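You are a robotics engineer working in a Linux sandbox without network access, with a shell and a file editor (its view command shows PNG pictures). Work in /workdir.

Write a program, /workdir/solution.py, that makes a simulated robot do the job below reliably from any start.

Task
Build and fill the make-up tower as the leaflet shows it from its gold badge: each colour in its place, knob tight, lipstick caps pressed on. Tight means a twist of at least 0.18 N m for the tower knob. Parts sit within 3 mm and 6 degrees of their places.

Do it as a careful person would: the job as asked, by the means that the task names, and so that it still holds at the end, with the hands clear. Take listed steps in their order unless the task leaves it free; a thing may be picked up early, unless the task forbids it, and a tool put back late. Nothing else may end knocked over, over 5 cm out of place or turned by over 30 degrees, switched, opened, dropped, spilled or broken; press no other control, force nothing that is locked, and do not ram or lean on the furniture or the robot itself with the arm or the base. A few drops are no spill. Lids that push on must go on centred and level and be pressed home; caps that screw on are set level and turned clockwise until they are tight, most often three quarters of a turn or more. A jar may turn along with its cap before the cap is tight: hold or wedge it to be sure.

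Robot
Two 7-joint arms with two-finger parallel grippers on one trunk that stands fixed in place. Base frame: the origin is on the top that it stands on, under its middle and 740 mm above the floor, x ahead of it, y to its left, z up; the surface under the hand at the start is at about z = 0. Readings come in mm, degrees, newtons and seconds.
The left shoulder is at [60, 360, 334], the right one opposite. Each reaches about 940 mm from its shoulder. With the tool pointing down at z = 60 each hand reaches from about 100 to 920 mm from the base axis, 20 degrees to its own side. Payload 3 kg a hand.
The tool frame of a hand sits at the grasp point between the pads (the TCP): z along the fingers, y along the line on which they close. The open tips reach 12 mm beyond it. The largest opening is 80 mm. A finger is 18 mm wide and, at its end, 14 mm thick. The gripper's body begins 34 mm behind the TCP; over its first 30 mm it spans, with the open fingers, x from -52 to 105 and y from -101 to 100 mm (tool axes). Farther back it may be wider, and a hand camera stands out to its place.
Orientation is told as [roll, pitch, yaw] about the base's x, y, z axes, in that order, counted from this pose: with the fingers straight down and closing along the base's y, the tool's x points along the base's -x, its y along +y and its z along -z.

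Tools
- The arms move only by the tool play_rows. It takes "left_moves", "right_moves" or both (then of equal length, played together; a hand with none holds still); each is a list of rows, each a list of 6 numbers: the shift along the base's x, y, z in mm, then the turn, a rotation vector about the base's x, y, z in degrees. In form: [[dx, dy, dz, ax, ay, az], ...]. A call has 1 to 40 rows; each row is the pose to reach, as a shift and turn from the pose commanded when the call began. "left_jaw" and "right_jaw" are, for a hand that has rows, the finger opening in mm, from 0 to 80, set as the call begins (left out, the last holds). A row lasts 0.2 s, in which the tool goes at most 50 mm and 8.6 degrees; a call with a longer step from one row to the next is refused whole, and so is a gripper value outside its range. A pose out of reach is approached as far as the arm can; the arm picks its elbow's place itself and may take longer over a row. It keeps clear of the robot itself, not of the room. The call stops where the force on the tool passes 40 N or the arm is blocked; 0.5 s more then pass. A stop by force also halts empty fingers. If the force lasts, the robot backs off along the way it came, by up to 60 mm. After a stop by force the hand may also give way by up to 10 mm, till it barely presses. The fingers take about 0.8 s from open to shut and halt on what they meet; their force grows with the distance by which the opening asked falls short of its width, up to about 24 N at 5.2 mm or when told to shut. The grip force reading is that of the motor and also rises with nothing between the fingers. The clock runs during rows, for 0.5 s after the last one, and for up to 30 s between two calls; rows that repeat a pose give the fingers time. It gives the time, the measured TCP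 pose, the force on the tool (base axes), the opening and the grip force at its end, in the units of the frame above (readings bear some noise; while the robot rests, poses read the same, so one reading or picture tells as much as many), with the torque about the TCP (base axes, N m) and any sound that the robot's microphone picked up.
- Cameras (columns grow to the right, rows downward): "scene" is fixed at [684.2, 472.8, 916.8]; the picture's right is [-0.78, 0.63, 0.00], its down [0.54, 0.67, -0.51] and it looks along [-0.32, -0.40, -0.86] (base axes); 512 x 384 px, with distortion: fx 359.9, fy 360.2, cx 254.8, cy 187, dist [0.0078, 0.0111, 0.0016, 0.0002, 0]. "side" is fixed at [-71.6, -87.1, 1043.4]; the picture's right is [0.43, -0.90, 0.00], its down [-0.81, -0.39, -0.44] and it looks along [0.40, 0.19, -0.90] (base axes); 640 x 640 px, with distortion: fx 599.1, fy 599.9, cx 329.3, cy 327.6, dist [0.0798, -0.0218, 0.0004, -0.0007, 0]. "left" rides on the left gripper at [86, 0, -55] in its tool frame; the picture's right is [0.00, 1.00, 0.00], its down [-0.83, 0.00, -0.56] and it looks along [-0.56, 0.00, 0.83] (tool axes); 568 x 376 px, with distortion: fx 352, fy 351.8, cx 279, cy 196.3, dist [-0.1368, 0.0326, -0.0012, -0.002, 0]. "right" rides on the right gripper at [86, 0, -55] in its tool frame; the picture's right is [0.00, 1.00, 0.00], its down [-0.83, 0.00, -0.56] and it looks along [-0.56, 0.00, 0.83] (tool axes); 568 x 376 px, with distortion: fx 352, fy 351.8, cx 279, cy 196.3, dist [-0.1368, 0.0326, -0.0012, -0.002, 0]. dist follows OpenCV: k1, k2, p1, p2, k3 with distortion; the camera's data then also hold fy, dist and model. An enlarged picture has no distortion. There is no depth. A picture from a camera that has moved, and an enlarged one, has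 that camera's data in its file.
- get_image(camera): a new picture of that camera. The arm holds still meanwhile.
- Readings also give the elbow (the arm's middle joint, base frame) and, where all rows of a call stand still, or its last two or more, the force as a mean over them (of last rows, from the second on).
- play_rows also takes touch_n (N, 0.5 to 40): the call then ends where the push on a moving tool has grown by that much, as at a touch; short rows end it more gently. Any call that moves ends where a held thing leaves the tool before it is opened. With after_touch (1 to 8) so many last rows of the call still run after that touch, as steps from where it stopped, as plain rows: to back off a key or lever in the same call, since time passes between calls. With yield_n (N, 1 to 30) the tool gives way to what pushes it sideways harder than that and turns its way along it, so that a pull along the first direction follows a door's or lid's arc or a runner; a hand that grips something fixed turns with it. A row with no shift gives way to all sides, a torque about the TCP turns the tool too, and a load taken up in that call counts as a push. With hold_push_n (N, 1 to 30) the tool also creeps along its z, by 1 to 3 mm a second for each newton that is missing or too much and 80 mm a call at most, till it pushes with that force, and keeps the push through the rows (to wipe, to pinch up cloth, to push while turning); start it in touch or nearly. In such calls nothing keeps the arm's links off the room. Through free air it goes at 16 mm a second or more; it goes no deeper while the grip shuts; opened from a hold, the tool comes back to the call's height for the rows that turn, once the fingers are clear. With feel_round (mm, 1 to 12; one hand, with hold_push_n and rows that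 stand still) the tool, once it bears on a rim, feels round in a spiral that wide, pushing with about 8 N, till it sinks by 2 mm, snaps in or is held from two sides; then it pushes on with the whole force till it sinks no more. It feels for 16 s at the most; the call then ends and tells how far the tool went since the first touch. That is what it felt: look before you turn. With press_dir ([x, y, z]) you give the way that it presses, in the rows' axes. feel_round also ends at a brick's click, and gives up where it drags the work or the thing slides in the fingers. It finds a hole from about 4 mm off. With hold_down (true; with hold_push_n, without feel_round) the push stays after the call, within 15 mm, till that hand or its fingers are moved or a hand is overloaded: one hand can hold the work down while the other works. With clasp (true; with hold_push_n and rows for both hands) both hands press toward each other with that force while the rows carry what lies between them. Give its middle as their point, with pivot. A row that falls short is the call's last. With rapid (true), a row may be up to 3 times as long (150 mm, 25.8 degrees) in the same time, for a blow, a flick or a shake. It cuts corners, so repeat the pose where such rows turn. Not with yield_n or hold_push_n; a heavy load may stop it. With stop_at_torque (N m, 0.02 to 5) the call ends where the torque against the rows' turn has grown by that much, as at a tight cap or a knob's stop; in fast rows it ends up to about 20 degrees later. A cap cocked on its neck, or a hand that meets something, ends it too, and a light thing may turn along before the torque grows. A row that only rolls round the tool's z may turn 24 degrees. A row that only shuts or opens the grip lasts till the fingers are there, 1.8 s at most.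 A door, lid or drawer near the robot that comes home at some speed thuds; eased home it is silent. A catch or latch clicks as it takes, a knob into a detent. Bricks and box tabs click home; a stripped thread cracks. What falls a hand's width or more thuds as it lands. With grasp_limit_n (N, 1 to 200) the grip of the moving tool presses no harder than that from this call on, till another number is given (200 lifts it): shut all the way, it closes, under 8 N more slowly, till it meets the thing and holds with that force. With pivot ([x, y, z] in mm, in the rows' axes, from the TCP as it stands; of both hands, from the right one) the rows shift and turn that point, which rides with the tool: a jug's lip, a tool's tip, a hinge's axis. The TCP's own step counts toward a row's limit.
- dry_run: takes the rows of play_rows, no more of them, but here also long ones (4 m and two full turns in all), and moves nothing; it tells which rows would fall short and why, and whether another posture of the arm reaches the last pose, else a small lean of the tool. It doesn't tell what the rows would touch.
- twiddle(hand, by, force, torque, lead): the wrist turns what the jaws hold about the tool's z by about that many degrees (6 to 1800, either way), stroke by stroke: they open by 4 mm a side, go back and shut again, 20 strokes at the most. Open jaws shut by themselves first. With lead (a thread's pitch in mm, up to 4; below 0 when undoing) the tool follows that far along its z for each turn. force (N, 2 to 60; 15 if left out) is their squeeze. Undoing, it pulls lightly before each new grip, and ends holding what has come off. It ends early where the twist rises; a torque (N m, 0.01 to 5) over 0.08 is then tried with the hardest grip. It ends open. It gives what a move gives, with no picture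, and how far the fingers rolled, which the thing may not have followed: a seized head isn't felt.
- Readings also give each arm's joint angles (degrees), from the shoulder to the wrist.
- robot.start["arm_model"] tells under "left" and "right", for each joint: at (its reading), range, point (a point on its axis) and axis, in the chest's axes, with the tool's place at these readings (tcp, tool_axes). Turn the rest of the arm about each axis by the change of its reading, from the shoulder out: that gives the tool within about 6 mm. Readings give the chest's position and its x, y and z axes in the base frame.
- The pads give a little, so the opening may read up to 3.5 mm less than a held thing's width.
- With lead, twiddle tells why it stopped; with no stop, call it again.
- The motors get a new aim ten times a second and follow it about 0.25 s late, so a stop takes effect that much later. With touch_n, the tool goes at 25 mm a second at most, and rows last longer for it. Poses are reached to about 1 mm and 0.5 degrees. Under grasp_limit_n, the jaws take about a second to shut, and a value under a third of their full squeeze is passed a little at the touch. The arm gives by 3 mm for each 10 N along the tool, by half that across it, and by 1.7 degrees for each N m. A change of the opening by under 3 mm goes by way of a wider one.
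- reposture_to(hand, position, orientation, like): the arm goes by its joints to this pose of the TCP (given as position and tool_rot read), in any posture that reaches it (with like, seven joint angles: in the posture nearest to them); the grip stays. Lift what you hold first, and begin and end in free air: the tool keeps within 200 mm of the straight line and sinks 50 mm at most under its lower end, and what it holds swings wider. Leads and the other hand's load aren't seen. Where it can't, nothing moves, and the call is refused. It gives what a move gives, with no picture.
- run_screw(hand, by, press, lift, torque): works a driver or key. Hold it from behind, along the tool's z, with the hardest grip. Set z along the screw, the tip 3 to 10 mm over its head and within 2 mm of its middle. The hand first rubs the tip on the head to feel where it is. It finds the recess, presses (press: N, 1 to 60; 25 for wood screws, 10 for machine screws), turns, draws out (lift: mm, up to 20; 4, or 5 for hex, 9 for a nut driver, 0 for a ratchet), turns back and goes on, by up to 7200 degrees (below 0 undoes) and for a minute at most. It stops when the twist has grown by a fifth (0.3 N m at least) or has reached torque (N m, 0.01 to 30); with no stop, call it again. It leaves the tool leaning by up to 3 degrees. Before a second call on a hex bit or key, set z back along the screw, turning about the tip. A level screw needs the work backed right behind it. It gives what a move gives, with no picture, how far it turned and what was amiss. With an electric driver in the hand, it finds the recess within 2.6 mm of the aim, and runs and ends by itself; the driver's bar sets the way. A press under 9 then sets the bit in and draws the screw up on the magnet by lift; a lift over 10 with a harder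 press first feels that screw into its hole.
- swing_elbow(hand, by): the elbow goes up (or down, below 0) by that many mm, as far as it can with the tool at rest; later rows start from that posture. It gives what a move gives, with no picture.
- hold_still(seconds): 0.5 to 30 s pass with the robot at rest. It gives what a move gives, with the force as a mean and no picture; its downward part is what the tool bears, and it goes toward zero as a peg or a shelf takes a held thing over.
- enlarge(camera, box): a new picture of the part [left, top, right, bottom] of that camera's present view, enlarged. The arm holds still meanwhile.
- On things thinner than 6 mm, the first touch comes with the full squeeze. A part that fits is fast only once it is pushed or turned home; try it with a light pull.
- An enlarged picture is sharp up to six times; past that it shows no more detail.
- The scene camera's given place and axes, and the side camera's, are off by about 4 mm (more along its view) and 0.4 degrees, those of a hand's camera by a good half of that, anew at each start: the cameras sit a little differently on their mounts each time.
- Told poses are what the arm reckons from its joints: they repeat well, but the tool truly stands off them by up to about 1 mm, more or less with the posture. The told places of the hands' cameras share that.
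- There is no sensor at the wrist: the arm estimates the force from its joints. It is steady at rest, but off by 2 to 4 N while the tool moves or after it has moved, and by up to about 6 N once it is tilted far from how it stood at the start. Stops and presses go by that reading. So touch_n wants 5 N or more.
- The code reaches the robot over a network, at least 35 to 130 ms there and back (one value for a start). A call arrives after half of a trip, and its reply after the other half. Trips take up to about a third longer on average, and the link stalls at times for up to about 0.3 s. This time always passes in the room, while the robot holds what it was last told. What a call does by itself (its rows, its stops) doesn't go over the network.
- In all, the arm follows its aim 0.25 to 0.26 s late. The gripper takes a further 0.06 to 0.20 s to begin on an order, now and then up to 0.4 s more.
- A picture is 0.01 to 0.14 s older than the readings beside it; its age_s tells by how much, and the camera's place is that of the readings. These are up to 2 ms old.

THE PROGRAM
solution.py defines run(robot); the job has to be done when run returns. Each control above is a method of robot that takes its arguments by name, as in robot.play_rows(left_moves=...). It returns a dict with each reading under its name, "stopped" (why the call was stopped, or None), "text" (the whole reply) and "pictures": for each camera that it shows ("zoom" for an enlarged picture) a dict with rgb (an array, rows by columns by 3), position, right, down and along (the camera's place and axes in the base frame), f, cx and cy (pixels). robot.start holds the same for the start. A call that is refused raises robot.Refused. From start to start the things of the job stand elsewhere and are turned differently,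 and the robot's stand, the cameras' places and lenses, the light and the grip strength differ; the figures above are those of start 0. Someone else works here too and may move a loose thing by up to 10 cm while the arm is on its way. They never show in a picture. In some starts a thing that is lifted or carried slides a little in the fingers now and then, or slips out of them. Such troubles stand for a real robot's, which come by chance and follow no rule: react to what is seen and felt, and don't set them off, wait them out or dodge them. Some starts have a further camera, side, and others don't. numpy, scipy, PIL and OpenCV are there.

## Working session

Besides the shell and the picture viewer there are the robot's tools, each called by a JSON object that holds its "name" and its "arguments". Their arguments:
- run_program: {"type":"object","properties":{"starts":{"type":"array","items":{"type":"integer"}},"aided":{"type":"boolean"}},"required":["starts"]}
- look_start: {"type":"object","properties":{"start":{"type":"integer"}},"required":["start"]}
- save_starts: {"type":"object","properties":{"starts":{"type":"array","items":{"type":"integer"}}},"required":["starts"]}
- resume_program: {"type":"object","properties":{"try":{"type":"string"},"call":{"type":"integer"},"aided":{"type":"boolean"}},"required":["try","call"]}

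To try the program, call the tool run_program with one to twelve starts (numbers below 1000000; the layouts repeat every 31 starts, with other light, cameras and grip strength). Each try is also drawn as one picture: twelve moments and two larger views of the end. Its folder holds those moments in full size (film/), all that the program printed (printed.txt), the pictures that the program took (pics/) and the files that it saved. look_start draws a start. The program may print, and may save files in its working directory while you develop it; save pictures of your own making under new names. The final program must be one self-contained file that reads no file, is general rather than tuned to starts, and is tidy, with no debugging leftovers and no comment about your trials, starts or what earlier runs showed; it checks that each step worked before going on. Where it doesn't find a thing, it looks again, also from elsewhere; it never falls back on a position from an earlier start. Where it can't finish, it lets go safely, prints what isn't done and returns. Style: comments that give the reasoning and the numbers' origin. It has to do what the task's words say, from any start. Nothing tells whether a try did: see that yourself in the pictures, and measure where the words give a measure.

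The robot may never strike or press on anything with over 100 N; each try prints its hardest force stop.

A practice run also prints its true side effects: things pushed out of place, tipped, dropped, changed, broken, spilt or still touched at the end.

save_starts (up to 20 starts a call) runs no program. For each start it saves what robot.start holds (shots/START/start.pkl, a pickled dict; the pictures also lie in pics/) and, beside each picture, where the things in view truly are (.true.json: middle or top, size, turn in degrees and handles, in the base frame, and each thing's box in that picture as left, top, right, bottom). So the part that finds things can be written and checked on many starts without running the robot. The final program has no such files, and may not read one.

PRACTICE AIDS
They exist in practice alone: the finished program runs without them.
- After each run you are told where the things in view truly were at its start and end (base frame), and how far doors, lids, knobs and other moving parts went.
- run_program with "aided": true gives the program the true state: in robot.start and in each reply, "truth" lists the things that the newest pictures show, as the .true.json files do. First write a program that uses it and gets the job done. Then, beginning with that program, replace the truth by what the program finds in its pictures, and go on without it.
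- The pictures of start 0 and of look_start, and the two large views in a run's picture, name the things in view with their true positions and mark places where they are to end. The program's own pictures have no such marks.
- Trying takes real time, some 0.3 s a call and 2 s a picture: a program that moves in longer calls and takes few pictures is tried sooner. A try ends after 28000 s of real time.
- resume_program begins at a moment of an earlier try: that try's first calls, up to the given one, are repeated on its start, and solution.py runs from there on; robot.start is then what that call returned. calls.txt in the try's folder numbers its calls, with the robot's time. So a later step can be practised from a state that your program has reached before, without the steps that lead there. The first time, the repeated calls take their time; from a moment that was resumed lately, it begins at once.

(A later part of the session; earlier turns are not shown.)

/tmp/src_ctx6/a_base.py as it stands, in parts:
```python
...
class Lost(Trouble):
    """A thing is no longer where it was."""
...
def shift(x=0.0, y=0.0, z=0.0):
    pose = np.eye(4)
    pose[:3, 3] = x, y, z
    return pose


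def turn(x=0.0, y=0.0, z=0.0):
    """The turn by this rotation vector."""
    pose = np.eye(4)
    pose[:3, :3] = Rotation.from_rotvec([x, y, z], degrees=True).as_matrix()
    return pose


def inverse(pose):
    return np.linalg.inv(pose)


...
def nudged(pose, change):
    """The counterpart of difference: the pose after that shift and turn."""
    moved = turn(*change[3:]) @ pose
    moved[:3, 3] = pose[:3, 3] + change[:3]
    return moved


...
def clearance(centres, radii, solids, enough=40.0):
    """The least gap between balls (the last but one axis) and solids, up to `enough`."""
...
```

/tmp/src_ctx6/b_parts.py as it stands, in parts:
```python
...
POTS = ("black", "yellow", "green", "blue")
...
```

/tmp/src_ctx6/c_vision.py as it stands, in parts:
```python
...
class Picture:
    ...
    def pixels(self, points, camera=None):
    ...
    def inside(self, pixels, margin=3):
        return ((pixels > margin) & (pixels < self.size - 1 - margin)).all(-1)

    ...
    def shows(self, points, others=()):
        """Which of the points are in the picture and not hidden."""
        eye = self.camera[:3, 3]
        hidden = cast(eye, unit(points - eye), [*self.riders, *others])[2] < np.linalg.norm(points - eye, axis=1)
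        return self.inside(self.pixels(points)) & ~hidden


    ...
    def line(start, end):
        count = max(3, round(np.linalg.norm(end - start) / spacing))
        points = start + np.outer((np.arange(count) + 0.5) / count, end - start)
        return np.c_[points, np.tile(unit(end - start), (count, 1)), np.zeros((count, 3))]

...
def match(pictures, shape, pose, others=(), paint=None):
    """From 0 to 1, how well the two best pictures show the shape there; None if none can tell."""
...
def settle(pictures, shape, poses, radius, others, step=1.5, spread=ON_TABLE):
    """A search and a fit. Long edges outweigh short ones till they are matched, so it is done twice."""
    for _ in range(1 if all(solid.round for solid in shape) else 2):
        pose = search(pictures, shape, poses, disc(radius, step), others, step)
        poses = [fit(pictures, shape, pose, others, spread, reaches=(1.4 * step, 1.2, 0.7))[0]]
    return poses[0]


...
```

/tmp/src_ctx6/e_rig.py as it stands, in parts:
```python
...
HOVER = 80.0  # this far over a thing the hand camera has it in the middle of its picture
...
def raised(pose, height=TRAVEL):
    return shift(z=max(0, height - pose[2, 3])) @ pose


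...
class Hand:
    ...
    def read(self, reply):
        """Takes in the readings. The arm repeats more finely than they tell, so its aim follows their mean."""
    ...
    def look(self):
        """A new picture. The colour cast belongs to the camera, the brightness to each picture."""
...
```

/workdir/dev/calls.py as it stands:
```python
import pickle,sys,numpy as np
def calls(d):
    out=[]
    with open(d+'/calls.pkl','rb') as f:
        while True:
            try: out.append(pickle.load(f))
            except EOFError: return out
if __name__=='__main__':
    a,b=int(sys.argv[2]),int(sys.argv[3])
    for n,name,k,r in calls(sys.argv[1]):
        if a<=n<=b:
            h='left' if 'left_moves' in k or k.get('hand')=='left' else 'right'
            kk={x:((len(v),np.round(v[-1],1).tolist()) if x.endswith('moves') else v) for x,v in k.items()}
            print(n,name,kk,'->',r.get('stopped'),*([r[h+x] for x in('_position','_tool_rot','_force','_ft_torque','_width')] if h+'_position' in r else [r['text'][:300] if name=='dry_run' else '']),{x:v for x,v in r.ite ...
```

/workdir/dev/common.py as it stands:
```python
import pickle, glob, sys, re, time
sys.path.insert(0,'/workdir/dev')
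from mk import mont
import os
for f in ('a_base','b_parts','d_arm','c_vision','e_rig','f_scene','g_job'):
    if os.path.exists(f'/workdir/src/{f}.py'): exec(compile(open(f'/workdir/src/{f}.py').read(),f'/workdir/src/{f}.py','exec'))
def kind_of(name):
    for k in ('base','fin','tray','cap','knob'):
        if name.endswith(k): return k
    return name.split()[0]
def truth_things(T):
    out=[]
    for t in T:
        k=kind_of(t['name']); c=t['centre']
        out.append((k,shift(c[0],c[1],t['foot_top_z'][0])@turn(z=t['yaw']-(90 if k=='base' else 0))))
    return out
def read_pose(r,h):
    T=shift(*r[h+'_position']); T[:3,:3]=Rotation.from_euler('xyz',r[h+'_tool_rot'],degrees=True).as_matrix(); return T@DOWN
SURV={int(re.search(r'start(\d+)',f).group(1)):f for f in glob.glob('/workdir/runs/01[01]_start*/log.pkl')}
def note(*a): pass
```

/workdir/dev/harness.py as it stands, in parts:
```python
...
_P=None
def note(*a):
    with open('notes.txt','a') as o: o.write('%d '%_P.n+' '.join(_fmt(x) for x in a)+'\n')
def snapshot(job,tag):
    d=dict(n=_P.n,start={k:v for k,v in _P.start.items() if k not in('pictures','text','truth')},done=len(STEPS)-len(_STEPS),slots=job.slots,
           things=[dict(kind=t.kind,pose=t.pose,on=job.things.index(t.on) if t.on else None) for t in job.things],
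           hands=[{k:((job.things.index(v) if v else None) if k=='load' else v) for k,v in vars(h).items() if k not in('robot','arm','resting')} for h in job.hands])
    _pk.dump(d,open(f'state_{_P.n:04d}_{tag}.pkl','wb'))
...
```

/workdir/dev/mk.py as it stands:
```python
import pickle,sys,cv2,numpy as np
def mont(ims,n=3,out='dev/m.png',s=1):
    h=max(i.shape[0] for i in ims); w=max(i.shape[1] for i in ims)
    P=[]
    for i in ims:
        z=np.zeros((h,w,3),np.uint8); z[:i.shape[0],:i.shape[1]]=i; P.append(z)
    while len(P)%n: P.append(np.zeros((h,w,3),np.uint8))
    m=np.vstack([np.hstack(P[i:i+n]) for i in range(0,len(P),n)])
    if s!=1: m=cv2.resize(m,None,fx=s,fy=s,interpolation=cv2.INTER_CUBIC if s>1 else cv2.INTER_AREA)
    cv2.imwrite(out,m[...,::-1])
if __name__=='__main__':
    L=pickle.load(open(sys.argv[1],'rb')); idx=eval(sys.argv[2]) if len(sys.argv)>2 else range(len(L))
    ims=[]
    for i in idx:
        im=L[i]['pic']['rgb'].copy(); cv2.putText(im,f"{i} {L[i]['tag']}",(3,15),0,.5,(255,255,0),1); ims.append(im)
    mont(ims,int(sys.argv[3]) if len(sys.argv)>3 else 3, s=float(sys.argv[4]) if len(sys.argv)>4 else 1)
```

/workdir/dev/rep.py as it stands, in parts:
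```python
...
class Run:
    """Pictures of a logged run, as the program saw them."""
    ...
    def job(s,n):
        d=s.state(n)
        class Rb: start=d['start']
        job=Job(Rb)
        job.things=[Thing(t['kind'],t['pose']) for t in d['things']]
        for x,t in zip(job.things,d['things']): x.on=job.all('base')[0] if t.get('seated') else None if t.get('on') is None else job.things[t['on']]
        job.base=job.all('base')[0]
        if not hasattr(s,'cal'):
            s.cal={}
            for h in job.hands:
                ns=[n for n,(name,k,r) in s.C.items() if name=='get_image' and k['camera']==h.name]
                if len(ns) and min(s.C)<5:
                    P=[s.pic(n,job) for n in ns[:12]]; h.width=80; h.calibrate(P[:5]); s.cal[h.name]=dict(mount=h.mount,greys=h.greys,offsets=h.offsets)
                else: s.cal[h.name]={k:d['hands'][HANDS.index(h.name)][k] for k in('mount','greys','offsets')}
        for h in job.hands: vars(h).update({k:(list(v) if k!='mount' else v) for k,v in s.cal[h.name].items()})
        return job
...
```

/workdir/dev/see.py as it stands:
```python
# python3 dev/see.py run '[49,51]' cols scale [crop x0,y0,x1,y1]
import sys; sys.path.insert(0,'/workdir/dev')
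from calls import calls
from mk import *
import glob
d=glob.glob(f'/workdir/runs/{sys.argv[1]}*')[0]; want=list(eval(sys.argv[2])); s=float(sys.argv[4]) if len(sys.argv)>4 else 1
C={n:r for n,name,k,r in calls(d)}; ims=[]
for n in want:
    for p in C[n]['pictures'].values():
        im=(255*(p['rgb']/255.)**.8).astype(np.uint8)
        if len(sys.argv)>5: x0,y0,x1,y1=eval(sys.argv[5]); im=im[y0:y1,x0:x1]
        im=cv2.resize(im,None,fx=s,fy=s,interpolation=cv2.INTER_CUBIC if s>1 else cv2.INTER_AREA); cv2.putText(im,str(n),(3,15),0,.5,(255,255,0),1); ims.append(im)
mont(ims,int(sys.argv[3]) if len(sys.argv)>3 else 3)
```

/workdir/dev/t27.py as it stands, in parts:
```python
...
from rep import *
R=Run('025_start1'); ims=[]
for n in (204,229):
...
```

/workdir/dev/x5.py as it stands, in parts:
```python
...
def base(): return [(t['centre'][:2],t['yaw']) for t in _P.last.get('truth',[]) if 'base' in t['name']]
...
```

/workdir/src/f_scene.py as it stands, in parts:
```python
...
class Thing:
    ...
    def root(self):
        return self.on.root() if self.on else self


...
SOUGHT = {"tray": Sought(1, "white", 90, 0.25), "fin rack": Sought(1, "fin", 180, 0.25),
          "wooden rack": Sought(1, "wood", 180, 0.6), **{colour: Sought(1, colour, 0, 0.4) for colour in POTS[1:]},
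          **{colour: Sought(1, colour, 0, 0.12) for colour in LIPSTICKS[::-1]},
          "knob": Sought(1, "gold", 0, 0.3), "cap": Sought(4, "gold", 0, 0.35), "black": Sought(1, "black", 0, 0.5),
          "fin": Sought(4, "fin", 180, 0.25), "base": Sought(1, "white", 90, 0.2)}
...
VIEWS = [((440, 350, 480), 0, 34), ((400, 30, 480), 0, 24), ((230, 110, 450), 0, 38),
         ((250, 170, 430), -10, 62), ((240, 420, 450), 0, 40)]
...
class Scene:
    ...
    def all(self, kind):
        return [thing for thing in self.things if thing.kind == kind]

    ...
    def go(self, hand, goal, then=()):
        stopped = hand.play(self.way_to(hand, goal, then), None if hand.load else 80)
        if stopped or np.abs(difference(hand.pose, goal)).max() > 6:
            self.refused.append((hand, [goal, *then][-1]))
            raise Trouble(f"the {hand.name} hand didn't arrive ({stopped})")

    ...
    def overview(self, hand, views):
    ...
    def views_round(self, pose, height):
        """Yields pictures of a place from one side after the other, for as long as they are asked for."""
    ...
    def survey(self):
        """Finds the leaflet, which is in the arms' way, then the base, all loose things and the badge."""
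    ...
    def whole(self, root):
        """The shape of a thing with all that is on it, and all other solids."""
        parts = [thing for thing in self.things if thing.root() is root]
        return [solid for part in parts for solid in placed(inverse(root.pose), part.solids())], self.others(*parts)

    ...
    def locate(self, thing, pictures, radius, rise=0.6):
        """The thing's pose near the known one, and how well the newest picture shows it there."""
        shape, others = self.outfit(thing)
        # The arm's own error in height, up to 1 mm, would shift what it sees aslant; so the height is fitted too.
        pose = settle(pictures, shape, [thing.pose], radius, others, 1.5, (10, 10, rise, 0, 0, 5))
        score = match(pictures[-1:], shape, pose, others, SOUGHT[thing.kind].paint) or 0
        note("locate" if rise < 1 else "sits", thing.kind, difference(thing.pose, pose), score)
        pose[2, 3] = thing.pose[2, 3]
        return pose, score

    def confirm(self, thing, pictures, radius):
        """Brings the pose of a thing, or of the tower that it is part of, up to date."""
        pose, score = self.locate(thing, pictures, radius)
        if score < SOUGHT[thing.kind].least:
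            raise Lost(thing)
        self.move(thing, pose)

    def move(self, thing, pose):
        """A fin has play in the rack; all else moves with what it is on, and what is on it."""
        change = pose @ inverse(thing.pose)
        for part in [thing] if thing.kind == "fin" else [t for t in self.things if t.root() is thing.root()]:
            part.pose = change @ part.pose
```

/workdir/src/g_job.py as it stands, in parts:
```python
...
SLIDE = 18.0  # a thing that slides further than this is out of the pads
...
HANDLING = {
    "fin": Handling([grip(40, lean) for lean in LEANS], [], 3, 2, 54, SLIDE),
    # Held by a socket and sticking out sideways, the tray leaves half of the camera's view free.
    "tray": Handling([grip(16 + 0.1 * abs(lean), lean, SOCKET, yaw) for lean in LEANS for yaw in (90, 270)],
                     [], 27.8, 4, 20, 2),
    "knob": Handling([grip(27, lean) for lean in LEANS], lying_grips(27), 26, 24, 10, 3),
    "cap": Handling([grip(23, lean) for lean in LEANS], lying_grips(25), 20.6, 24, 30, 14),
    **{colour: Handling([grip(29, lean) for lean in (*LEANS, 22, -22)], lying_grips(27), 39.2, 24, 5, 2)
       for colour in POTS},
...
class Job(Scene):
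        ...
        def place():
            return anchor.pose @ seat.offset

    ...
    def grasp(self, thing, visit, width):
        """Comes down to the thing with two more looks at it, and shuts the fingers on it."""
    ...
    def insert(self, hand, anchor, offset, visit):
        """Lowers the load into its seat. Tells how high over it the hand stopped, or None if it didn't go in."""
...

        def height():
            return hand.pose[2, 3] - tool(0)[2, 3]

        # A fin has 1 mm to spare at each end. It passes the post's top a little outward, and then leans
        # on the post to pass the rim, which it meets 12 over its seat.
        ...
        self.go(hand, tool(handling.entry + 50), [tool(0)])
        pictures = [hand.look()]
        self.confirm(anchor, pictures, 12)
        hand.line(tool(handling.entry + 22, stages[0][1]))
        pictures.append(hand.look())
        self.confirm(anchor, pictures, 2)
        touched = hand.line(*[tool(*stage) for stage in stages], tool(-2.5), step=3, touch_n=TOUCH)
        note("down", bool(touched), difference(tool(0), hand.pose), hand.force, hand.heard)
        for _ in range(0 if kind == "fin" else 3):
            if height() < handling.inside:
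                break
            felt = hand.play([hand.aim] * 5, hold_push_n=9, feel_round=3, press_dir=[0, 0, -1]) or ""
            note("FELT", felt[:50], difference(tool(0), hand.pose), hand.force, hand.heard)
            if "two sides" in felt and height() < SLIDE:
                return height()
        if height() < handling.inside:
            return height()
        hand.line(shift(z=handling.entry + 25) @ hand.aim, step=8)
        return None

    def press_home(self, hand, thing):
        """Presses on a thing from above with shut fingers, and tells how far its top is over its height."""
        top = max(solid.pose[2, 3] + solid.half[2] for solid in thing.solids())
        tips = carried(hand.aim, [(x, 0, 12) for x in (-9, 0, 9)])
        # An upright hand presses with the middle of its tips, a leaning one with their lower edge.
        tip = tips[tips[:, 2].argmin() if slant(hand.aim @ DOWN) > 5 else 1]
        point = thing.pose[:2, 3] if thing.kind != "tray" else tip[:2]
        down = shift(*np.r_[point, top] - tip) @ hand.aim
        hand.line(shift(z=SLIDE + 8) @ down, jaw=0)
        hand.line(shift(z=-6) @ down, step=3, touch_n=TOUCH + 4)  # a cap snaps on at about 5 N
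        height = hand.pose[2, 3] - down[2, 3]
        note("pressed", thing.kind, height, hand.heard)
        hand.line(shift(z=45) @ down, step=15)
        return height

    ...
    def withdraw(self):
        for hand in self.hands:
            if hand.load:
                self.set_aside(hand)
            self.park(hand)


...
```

View /workdir/dev/m.png

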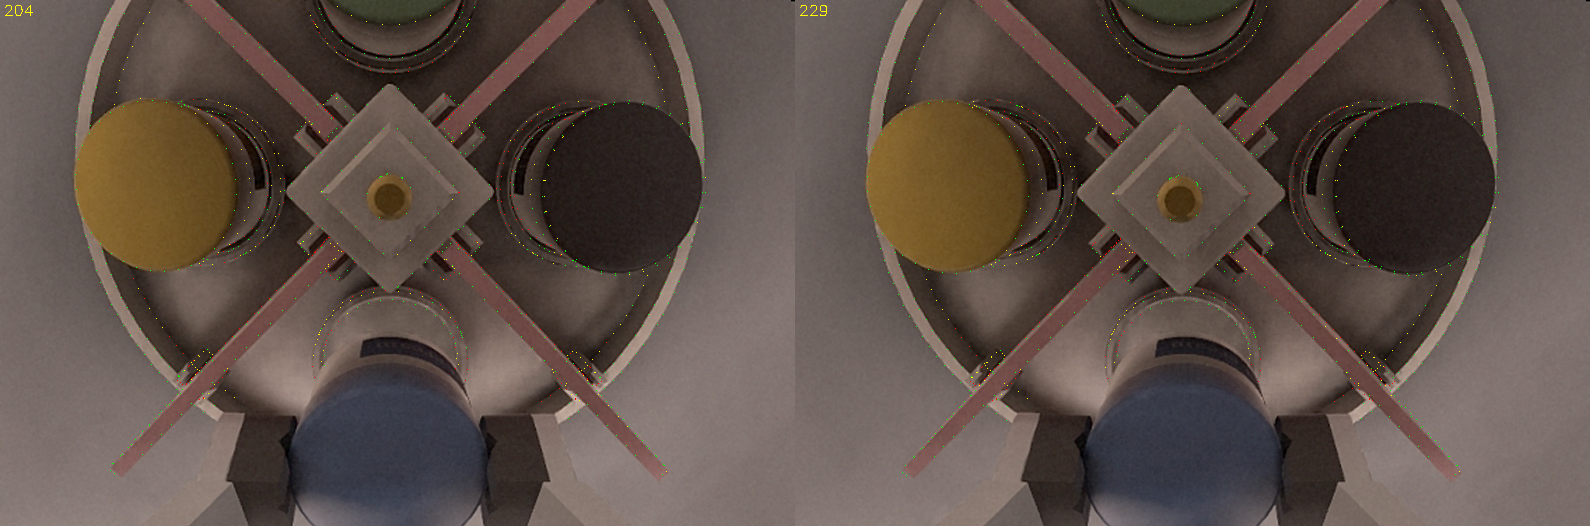

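```bash
cd /workdir; python3 - <<'EOF'
p='/workdir/src/g_job.py'; s=open(p).read()
a=s.index('        for _ in range(0 if kind == "fin" else 3):'); b=s.index("        if height() < handling.inside:\n            return height()")
s=s[:a]+s[b:]
s=s.replace('''        def height():
            return hand.pose[2, 3] - tool(0)[2, 3]

''','')
s=s.replace('''        if height() < handling.inside:
            return height()
''','''        if (height := hand.pose[2, 3] - tool(0)[2, 3]) < handling.inside:
            return height
''')
s=s.replace("[], 27.8, 4, 20, 2),","[], 27.8, 4, 20, 16),").replace("39.2, 24, 5, 2)","39.2, 24, 5, SLIDE)")
s=s.replace('''        point = thing.pose[:2, 3] if thing.kind != "tray" else tip[:2]
        down = shift(*np.r_[point, top] - tip) @ hand.aim
        hand.line(shift(z=SLIDE + 8) @ down, jaw=0)
''','''        down = shift(*np.r_[thing.pose[:2, 3], top] - tip) @ hand.aim
        hand.line(shift(z=SLIDE + 8) @ down, jaw=50 * (thing.kind == "tray"))  # on two sockets, lest it tip
''')
s=s.replace("Presses on a thing from above with shut fingers,","Presses on a thing from above with the fingertips,")
open(p,'w').write(s)
p='/workdir/src/f_scene.py'; s=open(p).read()
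s=s.replace('''        pose, score = self.locate(thing, pictures, radius)
        if score < SOUGHT[thing.kind].least:
            raise Lost(thing)
        self.move(thing, pose)
''','''        pose, score = self.locate(thing, pictures, radius)
        self.move(thing, pose)
        least = SOUGHT[thing.kind].least
        if thing.root() is self.base:
            # Even in the hand's shade the tower matches by 0.19, and at a wrong place by 0.11 at the most.
            shape, others = self.whole(self.base)
            score, least = match(pictures[-1:], shape, self.base.pose, others) or 0, 0.14
            note("tower", score)
        if score < least:
            raise Lost(thing)
''')
s=s.replace('''        pose = settle(pictures, shape, [thing.pose], radius, others, 1.5, (10, 10, rise, 0, 0, 5))
''','''        yaws = (0, -5, 5, -10, 10) if radius > 5 and SOUGHT[thing.kind].period else (0,)
        poses = [nudged(thing.pose, np.r_[np.zeros(5), yaw]) for yaw in yaws]
        pose = settle(pictures, shape, poses, radius, others, 1.5, (10, 10, rise, 0, 0, 5))
''')
open(p,'w').write(s)
EOF
cat > dev/x6.py <<'EOF'
def main(job):
    job.survey()
    rng=np.random.default_rng(int(abs(job.base.pose[0,3])))
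    done=[]
    for kind in ['fin','fin','cap','cap','cap','cap','purple','red','pink','knob','yellow','black','tray']:
        try:
            things=[t for t in job.all(kind) if t not in done]
            pts=np.array([(x,y,10) for x in range(260,520,20) for y in range(-560,561,20)],float)
            room=clearance(pts[:,None],np.zeros(1),job.others(),200)
            plan=None
            for k in np.argsort(-room+np.abs(pts[:,1])/12)[:60:6]:
                spot=shift(*pts[k,:2])
                if kind=='fin': spot=spot@turn(z=90)
                plan=job.plan(things,spot)
                if plan: break
            _,thing,start,end=plan; hand=start.hand; done.append(thing)
            job.grasp(thing,start,HANDLING[kind].width)
            held=inverse(hand.aim)@thing.pose@start.place; hand.load,hand.held,thing.on=thing,held,None
            hand.line(shift(*HOVER*start.way)@hand.aim,step=20)
            tool=raised(spot@end.place@end.grip)
            if kind in POTS: tool=tool@turn(y=25)
            job.go(hand,shift(-70,0,0)@tool)
            hand.load=None
            hand.line(shift(40,0,0)@tool,jaw=80,step=40)
            hand.line(shift(-20,0,70)@tool); pic=hand.look(); thing.pose=spot
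            T=[t for t in _P.last['truth'] if kind in t['name'].split() and np.hypot(*(np.array(t['centre'][:2])-spot[:2,3]))<150]
            note('FELL',kind,spot,hand.heard,[(t['centre'],t['yaw'],t['tilt']) for t in T])
            if T: thing.pose=shift(*min(T,key=lambda t:np.hypot(*(np.array(t['centre'][:2])-spot[:2,3])))['centre'][:2])
            for pic in itertools.islice(job.views_round(thing.pose,320),2): note('VIEW',kind)
        except Trouble as t: note('TROUBLE',kind,repr(t))
    for hand in job.hands: job.overview(hand,VIEWS)
    note('OVERVIEW')
    job.withdraw(); snapshot(job,'end')
EOF
python3 dev/build.py dev/x6.py
```

```text
(no output)
```

{"name": "run_program", "arguments": {"starts": [8,12], "aided": true}}

```text
start 8: the program ran to its end; ended at 472 s after 300 calls; force stops 0; side effects: none; picture: runs/026_start8/film.png
truly, at the start (base frame, mm): make-up tower base middle [375.0, 15.0, 45.0], turned -172.0 degrees; divider fin middle [256.0, 170.0, 32.0], turned -73.0 degrees; blue night cream pot middle [264.0, 478.0, 17.0], turned -44.0 degrees; red lipstick middle [527.0, -22.0, 32.0], turned 45.0 degrees; divider fin middle [288.0, 179.0, 32.0], turned -73.0 degrees; green clay mask pot middle [159.0, 78.0, 17.0], turned -27.0 degrees; pink lipstick middle [536.0, -85.0, 32.0], turned -14.0 degrees; divider fin middle [321.0, 189.0, 32.0], turned -73.0 degrees; yellow lip butter pot middle [96.0, 154.0, 17.0], turned -168.0 degrees; purple lipstick middle [431.0, -262.0, 32.0], turned 148.0 degrees; divider fin middle [353.0, 199.0, 32.0], turned -73.0 degrees; black eye gel pot middle [213.0, 407.0, 17.0], turned -155.0 degrees; orange lipstick middle [549.0, -207.0, 32.0], turned -154.0 degrees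; lipstick tray middle [483.0, 221.0, 11.0], turned -152.0 degrees; gold lipstick cap middle [507.0, 71.0, 19.0], turned 166.0 degrees; gold lipstick cap middle [135.0, -69.0, 19.0], turned 166.0 degrees
truly, at the end (base frame, mm): make-up tower base middle [375.0, 15.0, 45.0], turned -172.0 degrees; divider fin middle [255.0, 169.0, 32.0], turned -73.0 degrees; blue night cream pot middle [264.0, 478.0, 17.0], turned -44.0 degrees; red lipstick middle [347.0, -256.0, 32.0], turned 75.0 degrees; divider fin middle [288.0, 179.0, 32.0], turned -73.0 degrees; green clay mask pot middle [159.0, 78.0, 17.0], turned -27.0 degrees; pink lipstick middle [413.0, -181.0, 32.0], turned -15.0 degrees; divider fin middle [482.0, -500.0, 2.0], turned 90.0 degrees; yellow lip butter pot middle [353.0, -285.0, 17.0], turned 125.0 degrees; purple lipstick middle [204.0, -203.0, 10.0], turned 179.0 degrees; divider fin middle [462.0, 479.0, 2.0], turned 90.0 degrees; black eye gel pot middle [397.0, -313.0, 19.0], turned -1.0 degrees; orange lipstick middle [549.0, -207.0, 32.0], turned -154.0 degrees; lipstick tray middle [359.0, 381.0, 21.0], turned -96.0 degrees; gold lipstick cap middle [465.0, -393.0, 10.0], turned -153.0 degrees; gold lipstick cap middle [306.0, 402.0, 10.0], turned 136.0 degrees

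start 12: the program ran to its end; ended at 533 s after 282 calls; force stops 0; side effects: tower fin0 on the floor; picture: runs/026_start12/film.png
truly, at the start (base frame, mm): make-up tower base middle [321.0, -223.0, 45.0], turned 95.0 degrees; divider fin middle [269.0, -21.0, 32.0], turned -126.0 degrees; blue night cream pot middle [176.0, -39.0, 17.0], turned -40.0 degrees; red lipstick middle [337.0, -360.0, 32.0], turned -78.0 degrees; divider fin middle [296.0, -41.0, 32.0], turned -126.0 degrees; green clay mask pot middle [437.0, 172.0, 17.0], turned 154.0 degrees; pink lipstick middle [321.0, -455.0, 32.0], turned 175.0 degrees; divider fin middle [324.0, -61.0, 32.0], turned -126.0 degrees; yellow lip butter pot middle [299.0, 189.0, 17.0], turned 109.0 degrees; purple lipstick middle [115.0, -507.0, 32.0], turned -43.0 degrees; divider fin middle [352.0, -81.0, 32.0], turned -126.0 degrees; black eye gel pot middle [107.0, -41.0, 17.0], turned -124.0 degrees; orange lipstick middle [441.0, -369.0, 32.0], turned -57.0 degrees; lipstick tray middle [522.0, 37.0, 11.0], turned 58.0 degrees; gold lipstick cap middle [450.0, -580.0, 19.0], turned -84.0 degrees; gold lipstick cap middle [485.0, -401.0, 19.0], turned 90.0 degrees
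truly, at the end (base frame, mm): make-up tower base middle [321.0, -223.0, 45.0], turned 95.0 degrees; divider fin middle [325.0, 499.0, -738.0], turned 88.0 degrees; blue night cream pot middle [176.0, -39.0, 17.0], turned -40.0 degrees; red lipstick middle [462.0, 560.0, 32.0], turned -168.0 degrees; divider fin middle [512.0, 401.0, 2.0], turned 90.0 degrees; green clay mask pot middle [437.0, 172.0, 17.0], turned 154.0 degrees; pink lipstick middle [319.0, 78.0, 32.0], turned -143.0 degrees; divider fin middle [324.0, -61.0, 32.0], turned -126.0 degrees; yellow lip butter pot middle [212.0, 351.0, 19.0], turned 52.0 degrees; purple lipstick middle [69.0, 347.0, 10.0], turned 31.0 degrees; divider fin middle [352.0, -81.0, 32.0], turned -126.0 degrees; black eye gel pot middle [218.0, 164.0, 17.0], turned -3.0 degrees; orange lipstick middle [441.0, -369.0, 32.0], turned -57.0 degrees; lipstick tray middle [319.0, 302.0, 11.0], turned 91.0 degrees; gold lipstick cap middle [450.0, -580.0, 19.0], turned -84.0 degrees; gold lipstick cap middle [469.0, 387.0, 12.0], turned 110.0 degrees
```

```bash
cd /workdir; for n in 8 12; do grep -E "FELL|TROUBLE|END|Trace|Error" runs/026_start$n/notes.txt | cut -c1-200; grep VIEW runs/026_start$n/notes.txt | awk '{printf "%s:%s ",$1,$3}'; echo; done
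```

```text
42 FELL fin <500.0 480.0 0.0|90.0> None [[[462.0 479.0 2.00] 90.0 90]]
63 FELL fin <500.0 -500.0 0.0|90.0> None [[[482.0 -500.0 2.00] 90.0 90]]
81 FELL cap <260.0 -560.0 0.0|0.0> None []
101 FELL cap <360.0 360.0 0.0|0.0> None [[[308.0 401.0 10.0] 136.0 90]]
121 FELL cap <500.0 -380.0 0.0|0.0> None [[[465.0 -393.0 10.0] -153.0 90]]
139 FELL cap <340.0 -440.0 0.0|0.0> None [[[465.0 -393.0 10.0] -153.0 90]]
157 FELL purple <340.0 -440.0 0.0|0.0> None []
176 FELL red <420.0 -260.0 0.0|0.0> None [[[350.0 -260.0 32.0] 78.0 0]]
194 FELL pink <440.0 -180.0 0.0|0.0> None [[[413.0 -181.0 32.0] -15.0 0]]
212 FELL knob <500.0 -120.0 0.0|0.0> None []
232 FELL yellow <460.0 -280.0 0.0|0.0> None [[[364.0 -283.0 17.0] 120.0 0]]
252 FELL black <480.0 -280.0 0.0|0.0> None [[[397.0 -313.0 19.0] -1.00 89]]
271 FELL tray <420.0 380.0 0.0|0.0> None [[[359.0 381.0 21.0] -96.0 11]]
300 END real 618 in calls 572 sim 471.6 cpu 46
46:fin 49:fin 66:fin 69:fin 84:cap 88:cap 104:cap 107:cap 124:cap 127:cap 142:cap 145:cap 160:purple 163:purple 179:red 182:red 197:pink 200:pink 215:knob 218:knob 236:yellow 239:yellow 255:black 258:black 275:tray 278:tray 299: 
45 FELL fin <500.0 400.0 0.0|90.0> None [[[512.0 401.0 2.00] 90.0 90]]
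65 FELL fin <300.0 500.0 0.0|90.0> None [[[325.0 499.0 -738.0] 88.0 90]]
87 FELL cap <340.0 340.0 0.0|0.0> None [[[469.0 387.0 12.0] 110.0 95]]
105 TROUBLE cap Trouble("the right hand didn't arrive (None)")
114 TROUBLE cap Lost("the cap isn't where it was")
124 TROUBLE cap Trouble("the right hand didn't arrive (None)")
137 FELL purple <280.0 360.0 0.0|0.0> None [[[213.0 361.0 32.0] -6.0 0]]
155 FELL red <500.0 560.0 0.0|0.0> None [[[462.0 560.0 32.0] -168.0 0]]
174 FELL pink <360.0 80.0 0.0|0.0> None [[[319.0 78.0 32.0] -143.0 0]]
193 FELL knob <480.0 -120.0 0.0|0.0> None []
214 FELL yellow <340.0 320.0 0.0|0.0> None [[[212.0 351.0 19.0] 52.0 89]]
230 FELL black <280.0 220.0 0.0|0.0> None [[[218.0 164.0 17.0] -3.0 180]]
250 FELL tray <360.0 300.0 0.0|0.0> None [[[319.0 302.0 11.0] 91.0 0]]
282 END real 706 in calls 657 sim 533.3 cpu 49
49:fin 52:fin 69:fin 74:fin 91:cap 94:cap 140:purple 158:red 161:red 178:pink 181:pink 198:knob 202:knob 218:yellow 234:black 238:black 255:tray 258:tray 281: 
```

```bash
cd /workdir; python3 dev/see.py 026_start8 '[46,49,104,107,124,127,215,218,255,258,275,278]' 3 1
```

```text
(no output)
```

View /workdir/dev/m.png

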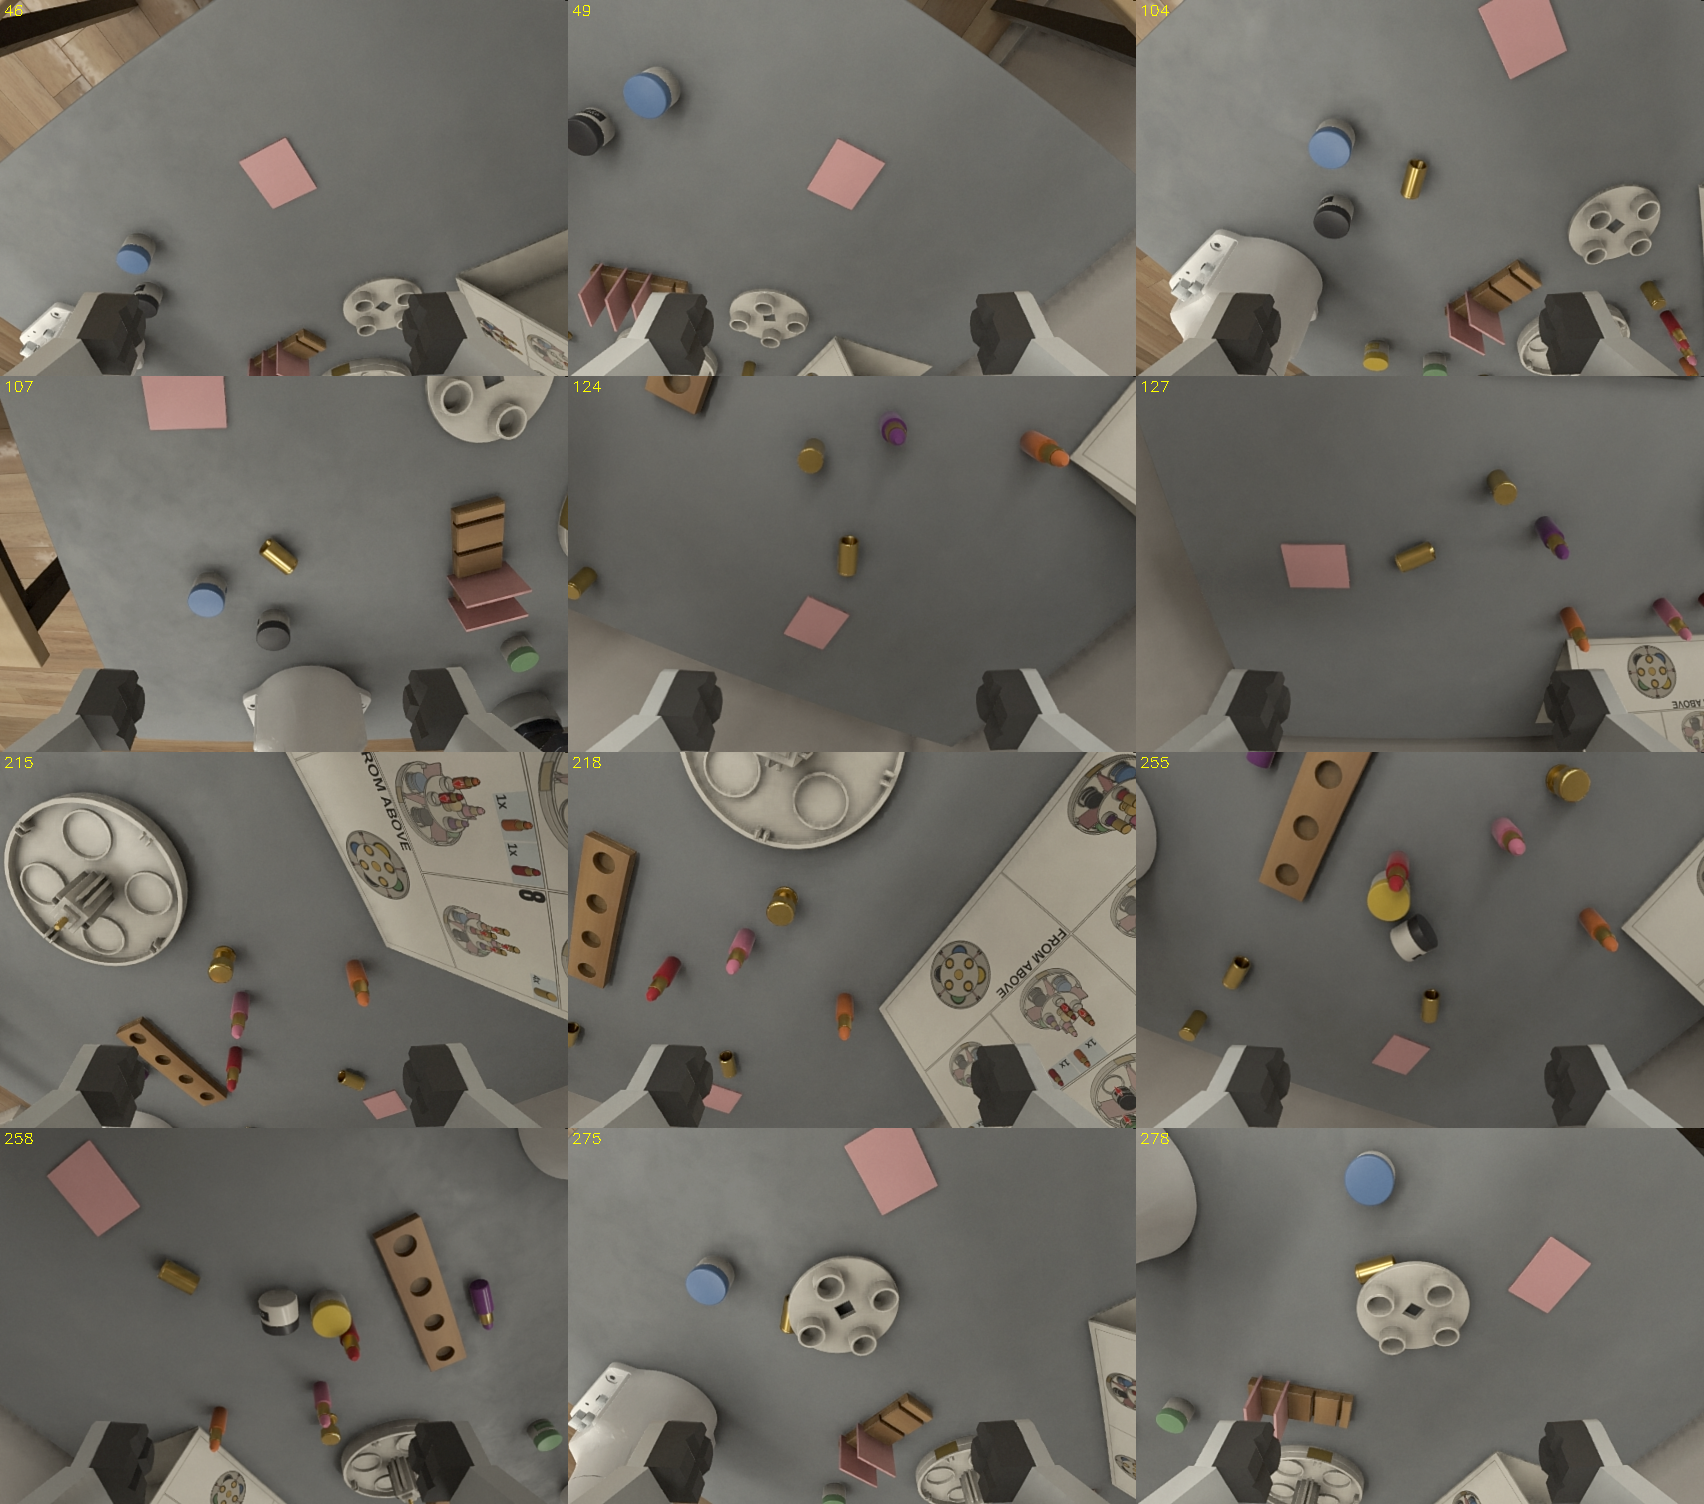

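```bash
cd /workdir; cat > dev/t28.py <<'EOF'
import sys; sys.path.insert(0,'/workdir/dev')
from rep import *
ims=[]
for pat in ('026_start8','026_start12','025_start1'):
    R=Run(pat); got=0
    for n,(name,k,r) in R.C.items():
        if name!='get_image' or pat[:3]=='025' and n<668: continue
        caps=[t for t in r['truth'] if t['name'].endswith('cap') and 80<t['tilt']<100 and t['centre'][2]>0]
        if not caps: continue
        p=R.pic(n)
        for t in caps:
            c=np.array([t['centre']]); d=np.linalg.norm(c-p.camera[:3,3]); px=p.pixels(c)[0]
            if d<420 and p.shows(c)[0] and p.inside(px,25) and got<16:
                h=32*352/d; M=np.array([[80/h,0,80-80/h*px[0]],[0,80/h,80-80/h*px[1]]])
                im=cv2.warpAffine((255*(p.rgb/255.)**.7).astype(np.uint8),M,(160,160),flags=cv2.INTER_CUBIC)
                e=p.pixels(c+30*turn(z=t['yaw'])[:3,0])[0]; cv2.circle(im,tuple((M@[*e,1]).astype(int).tolist()),2,(255,0,0),-1)
                cv2.putText(im,f"{n} {d:.0f} {t['yaw']:.0f}",(2,12),0,.4,(255,255,0),1); ims.append(im); got+=1
mont(ims,9)
EOF
OMP_NUM_THREADS=1 python3 dev/t28.py; awk '$1>=98 && $1<=126' runs/026_start12/notes.txt | cut -c1-200; python3 dev/calls.py runs/026_start12 103 105 | cut -c1-330
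```

```text
98 locate cap [-0.19 -0.21 -0.31 0.00 0.00 0.02] 0.77
100 locate cap [0.13 -0.00 -0.58 0.00 0.00 0.03] 0.78
102 grasp None 20.2 [0.19 -0.35 0.12 0.03 -0.10 0.16] [-0.50 0.90 -0.10]
105 TROUBLE cap Trouble("the right hand didn't arrive (None)")
109 locate cap [0.46 -0.18 -0.38 0.00 0.00 0.03] 0.73
111 locate cap [0.04 -0.11 -0.68 0.00 0.00 0.05] 0.43
112 grasp stopped in row 10 (right hand): the force on the tool changed by as much as was asked; the commanded pose now lies on the row's line, as far along as the tool got 35.2 [0.47 -0.20 13.7 -0.08
114 TROUBLE cap Lost("the cap isn't where it was")
117 locate cap [0.38 -0.55 -0.44 0.00 0.00 0.03] 0.77
119 locate cap [0.19 -0.19 -0.92 0.00 0.00 0.06] 0.78
121 grasp None 20.2 [-0.02 -0.28 -0.28 0.20 -0.23 0.06] [-0.70 0.50 0.80]
124 TROUBLE cap Trouble("the right hand didn't arrive (None)")
103 play_rows {'right_moves': (5, [0.0, 0.0, 80.0, 0.0, 0.0, 0.0])} -> None [444.1, -207.1, 106.6] [0.0, 14.9, 16.2] [-0.3, -0.3, -1.2] [0.04, -0.13, -0.04] 20.2 
104 play_rows {'right_moves': (25, [-73.5, 420.4, 109.7, 14.0, -4.2, 158.7])} -> None [371.2, 213.7, 215.9] [-4.2, 5.4, 174.4] [-1.4, -0.3, -0.9] [0.06, -0.17, -0.08] 20.2 
105 play_rows {'right_moves': (10, [-161.3, 145.6, -6.1, 1.0, -10.9, 64.4])} -> None [237.0, 341.1, 211.1] [-1.4, 13.7, -129.5] [0.3, -1.3, 0.6] [0.17, -0.09, -0.07] 20.2 
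```

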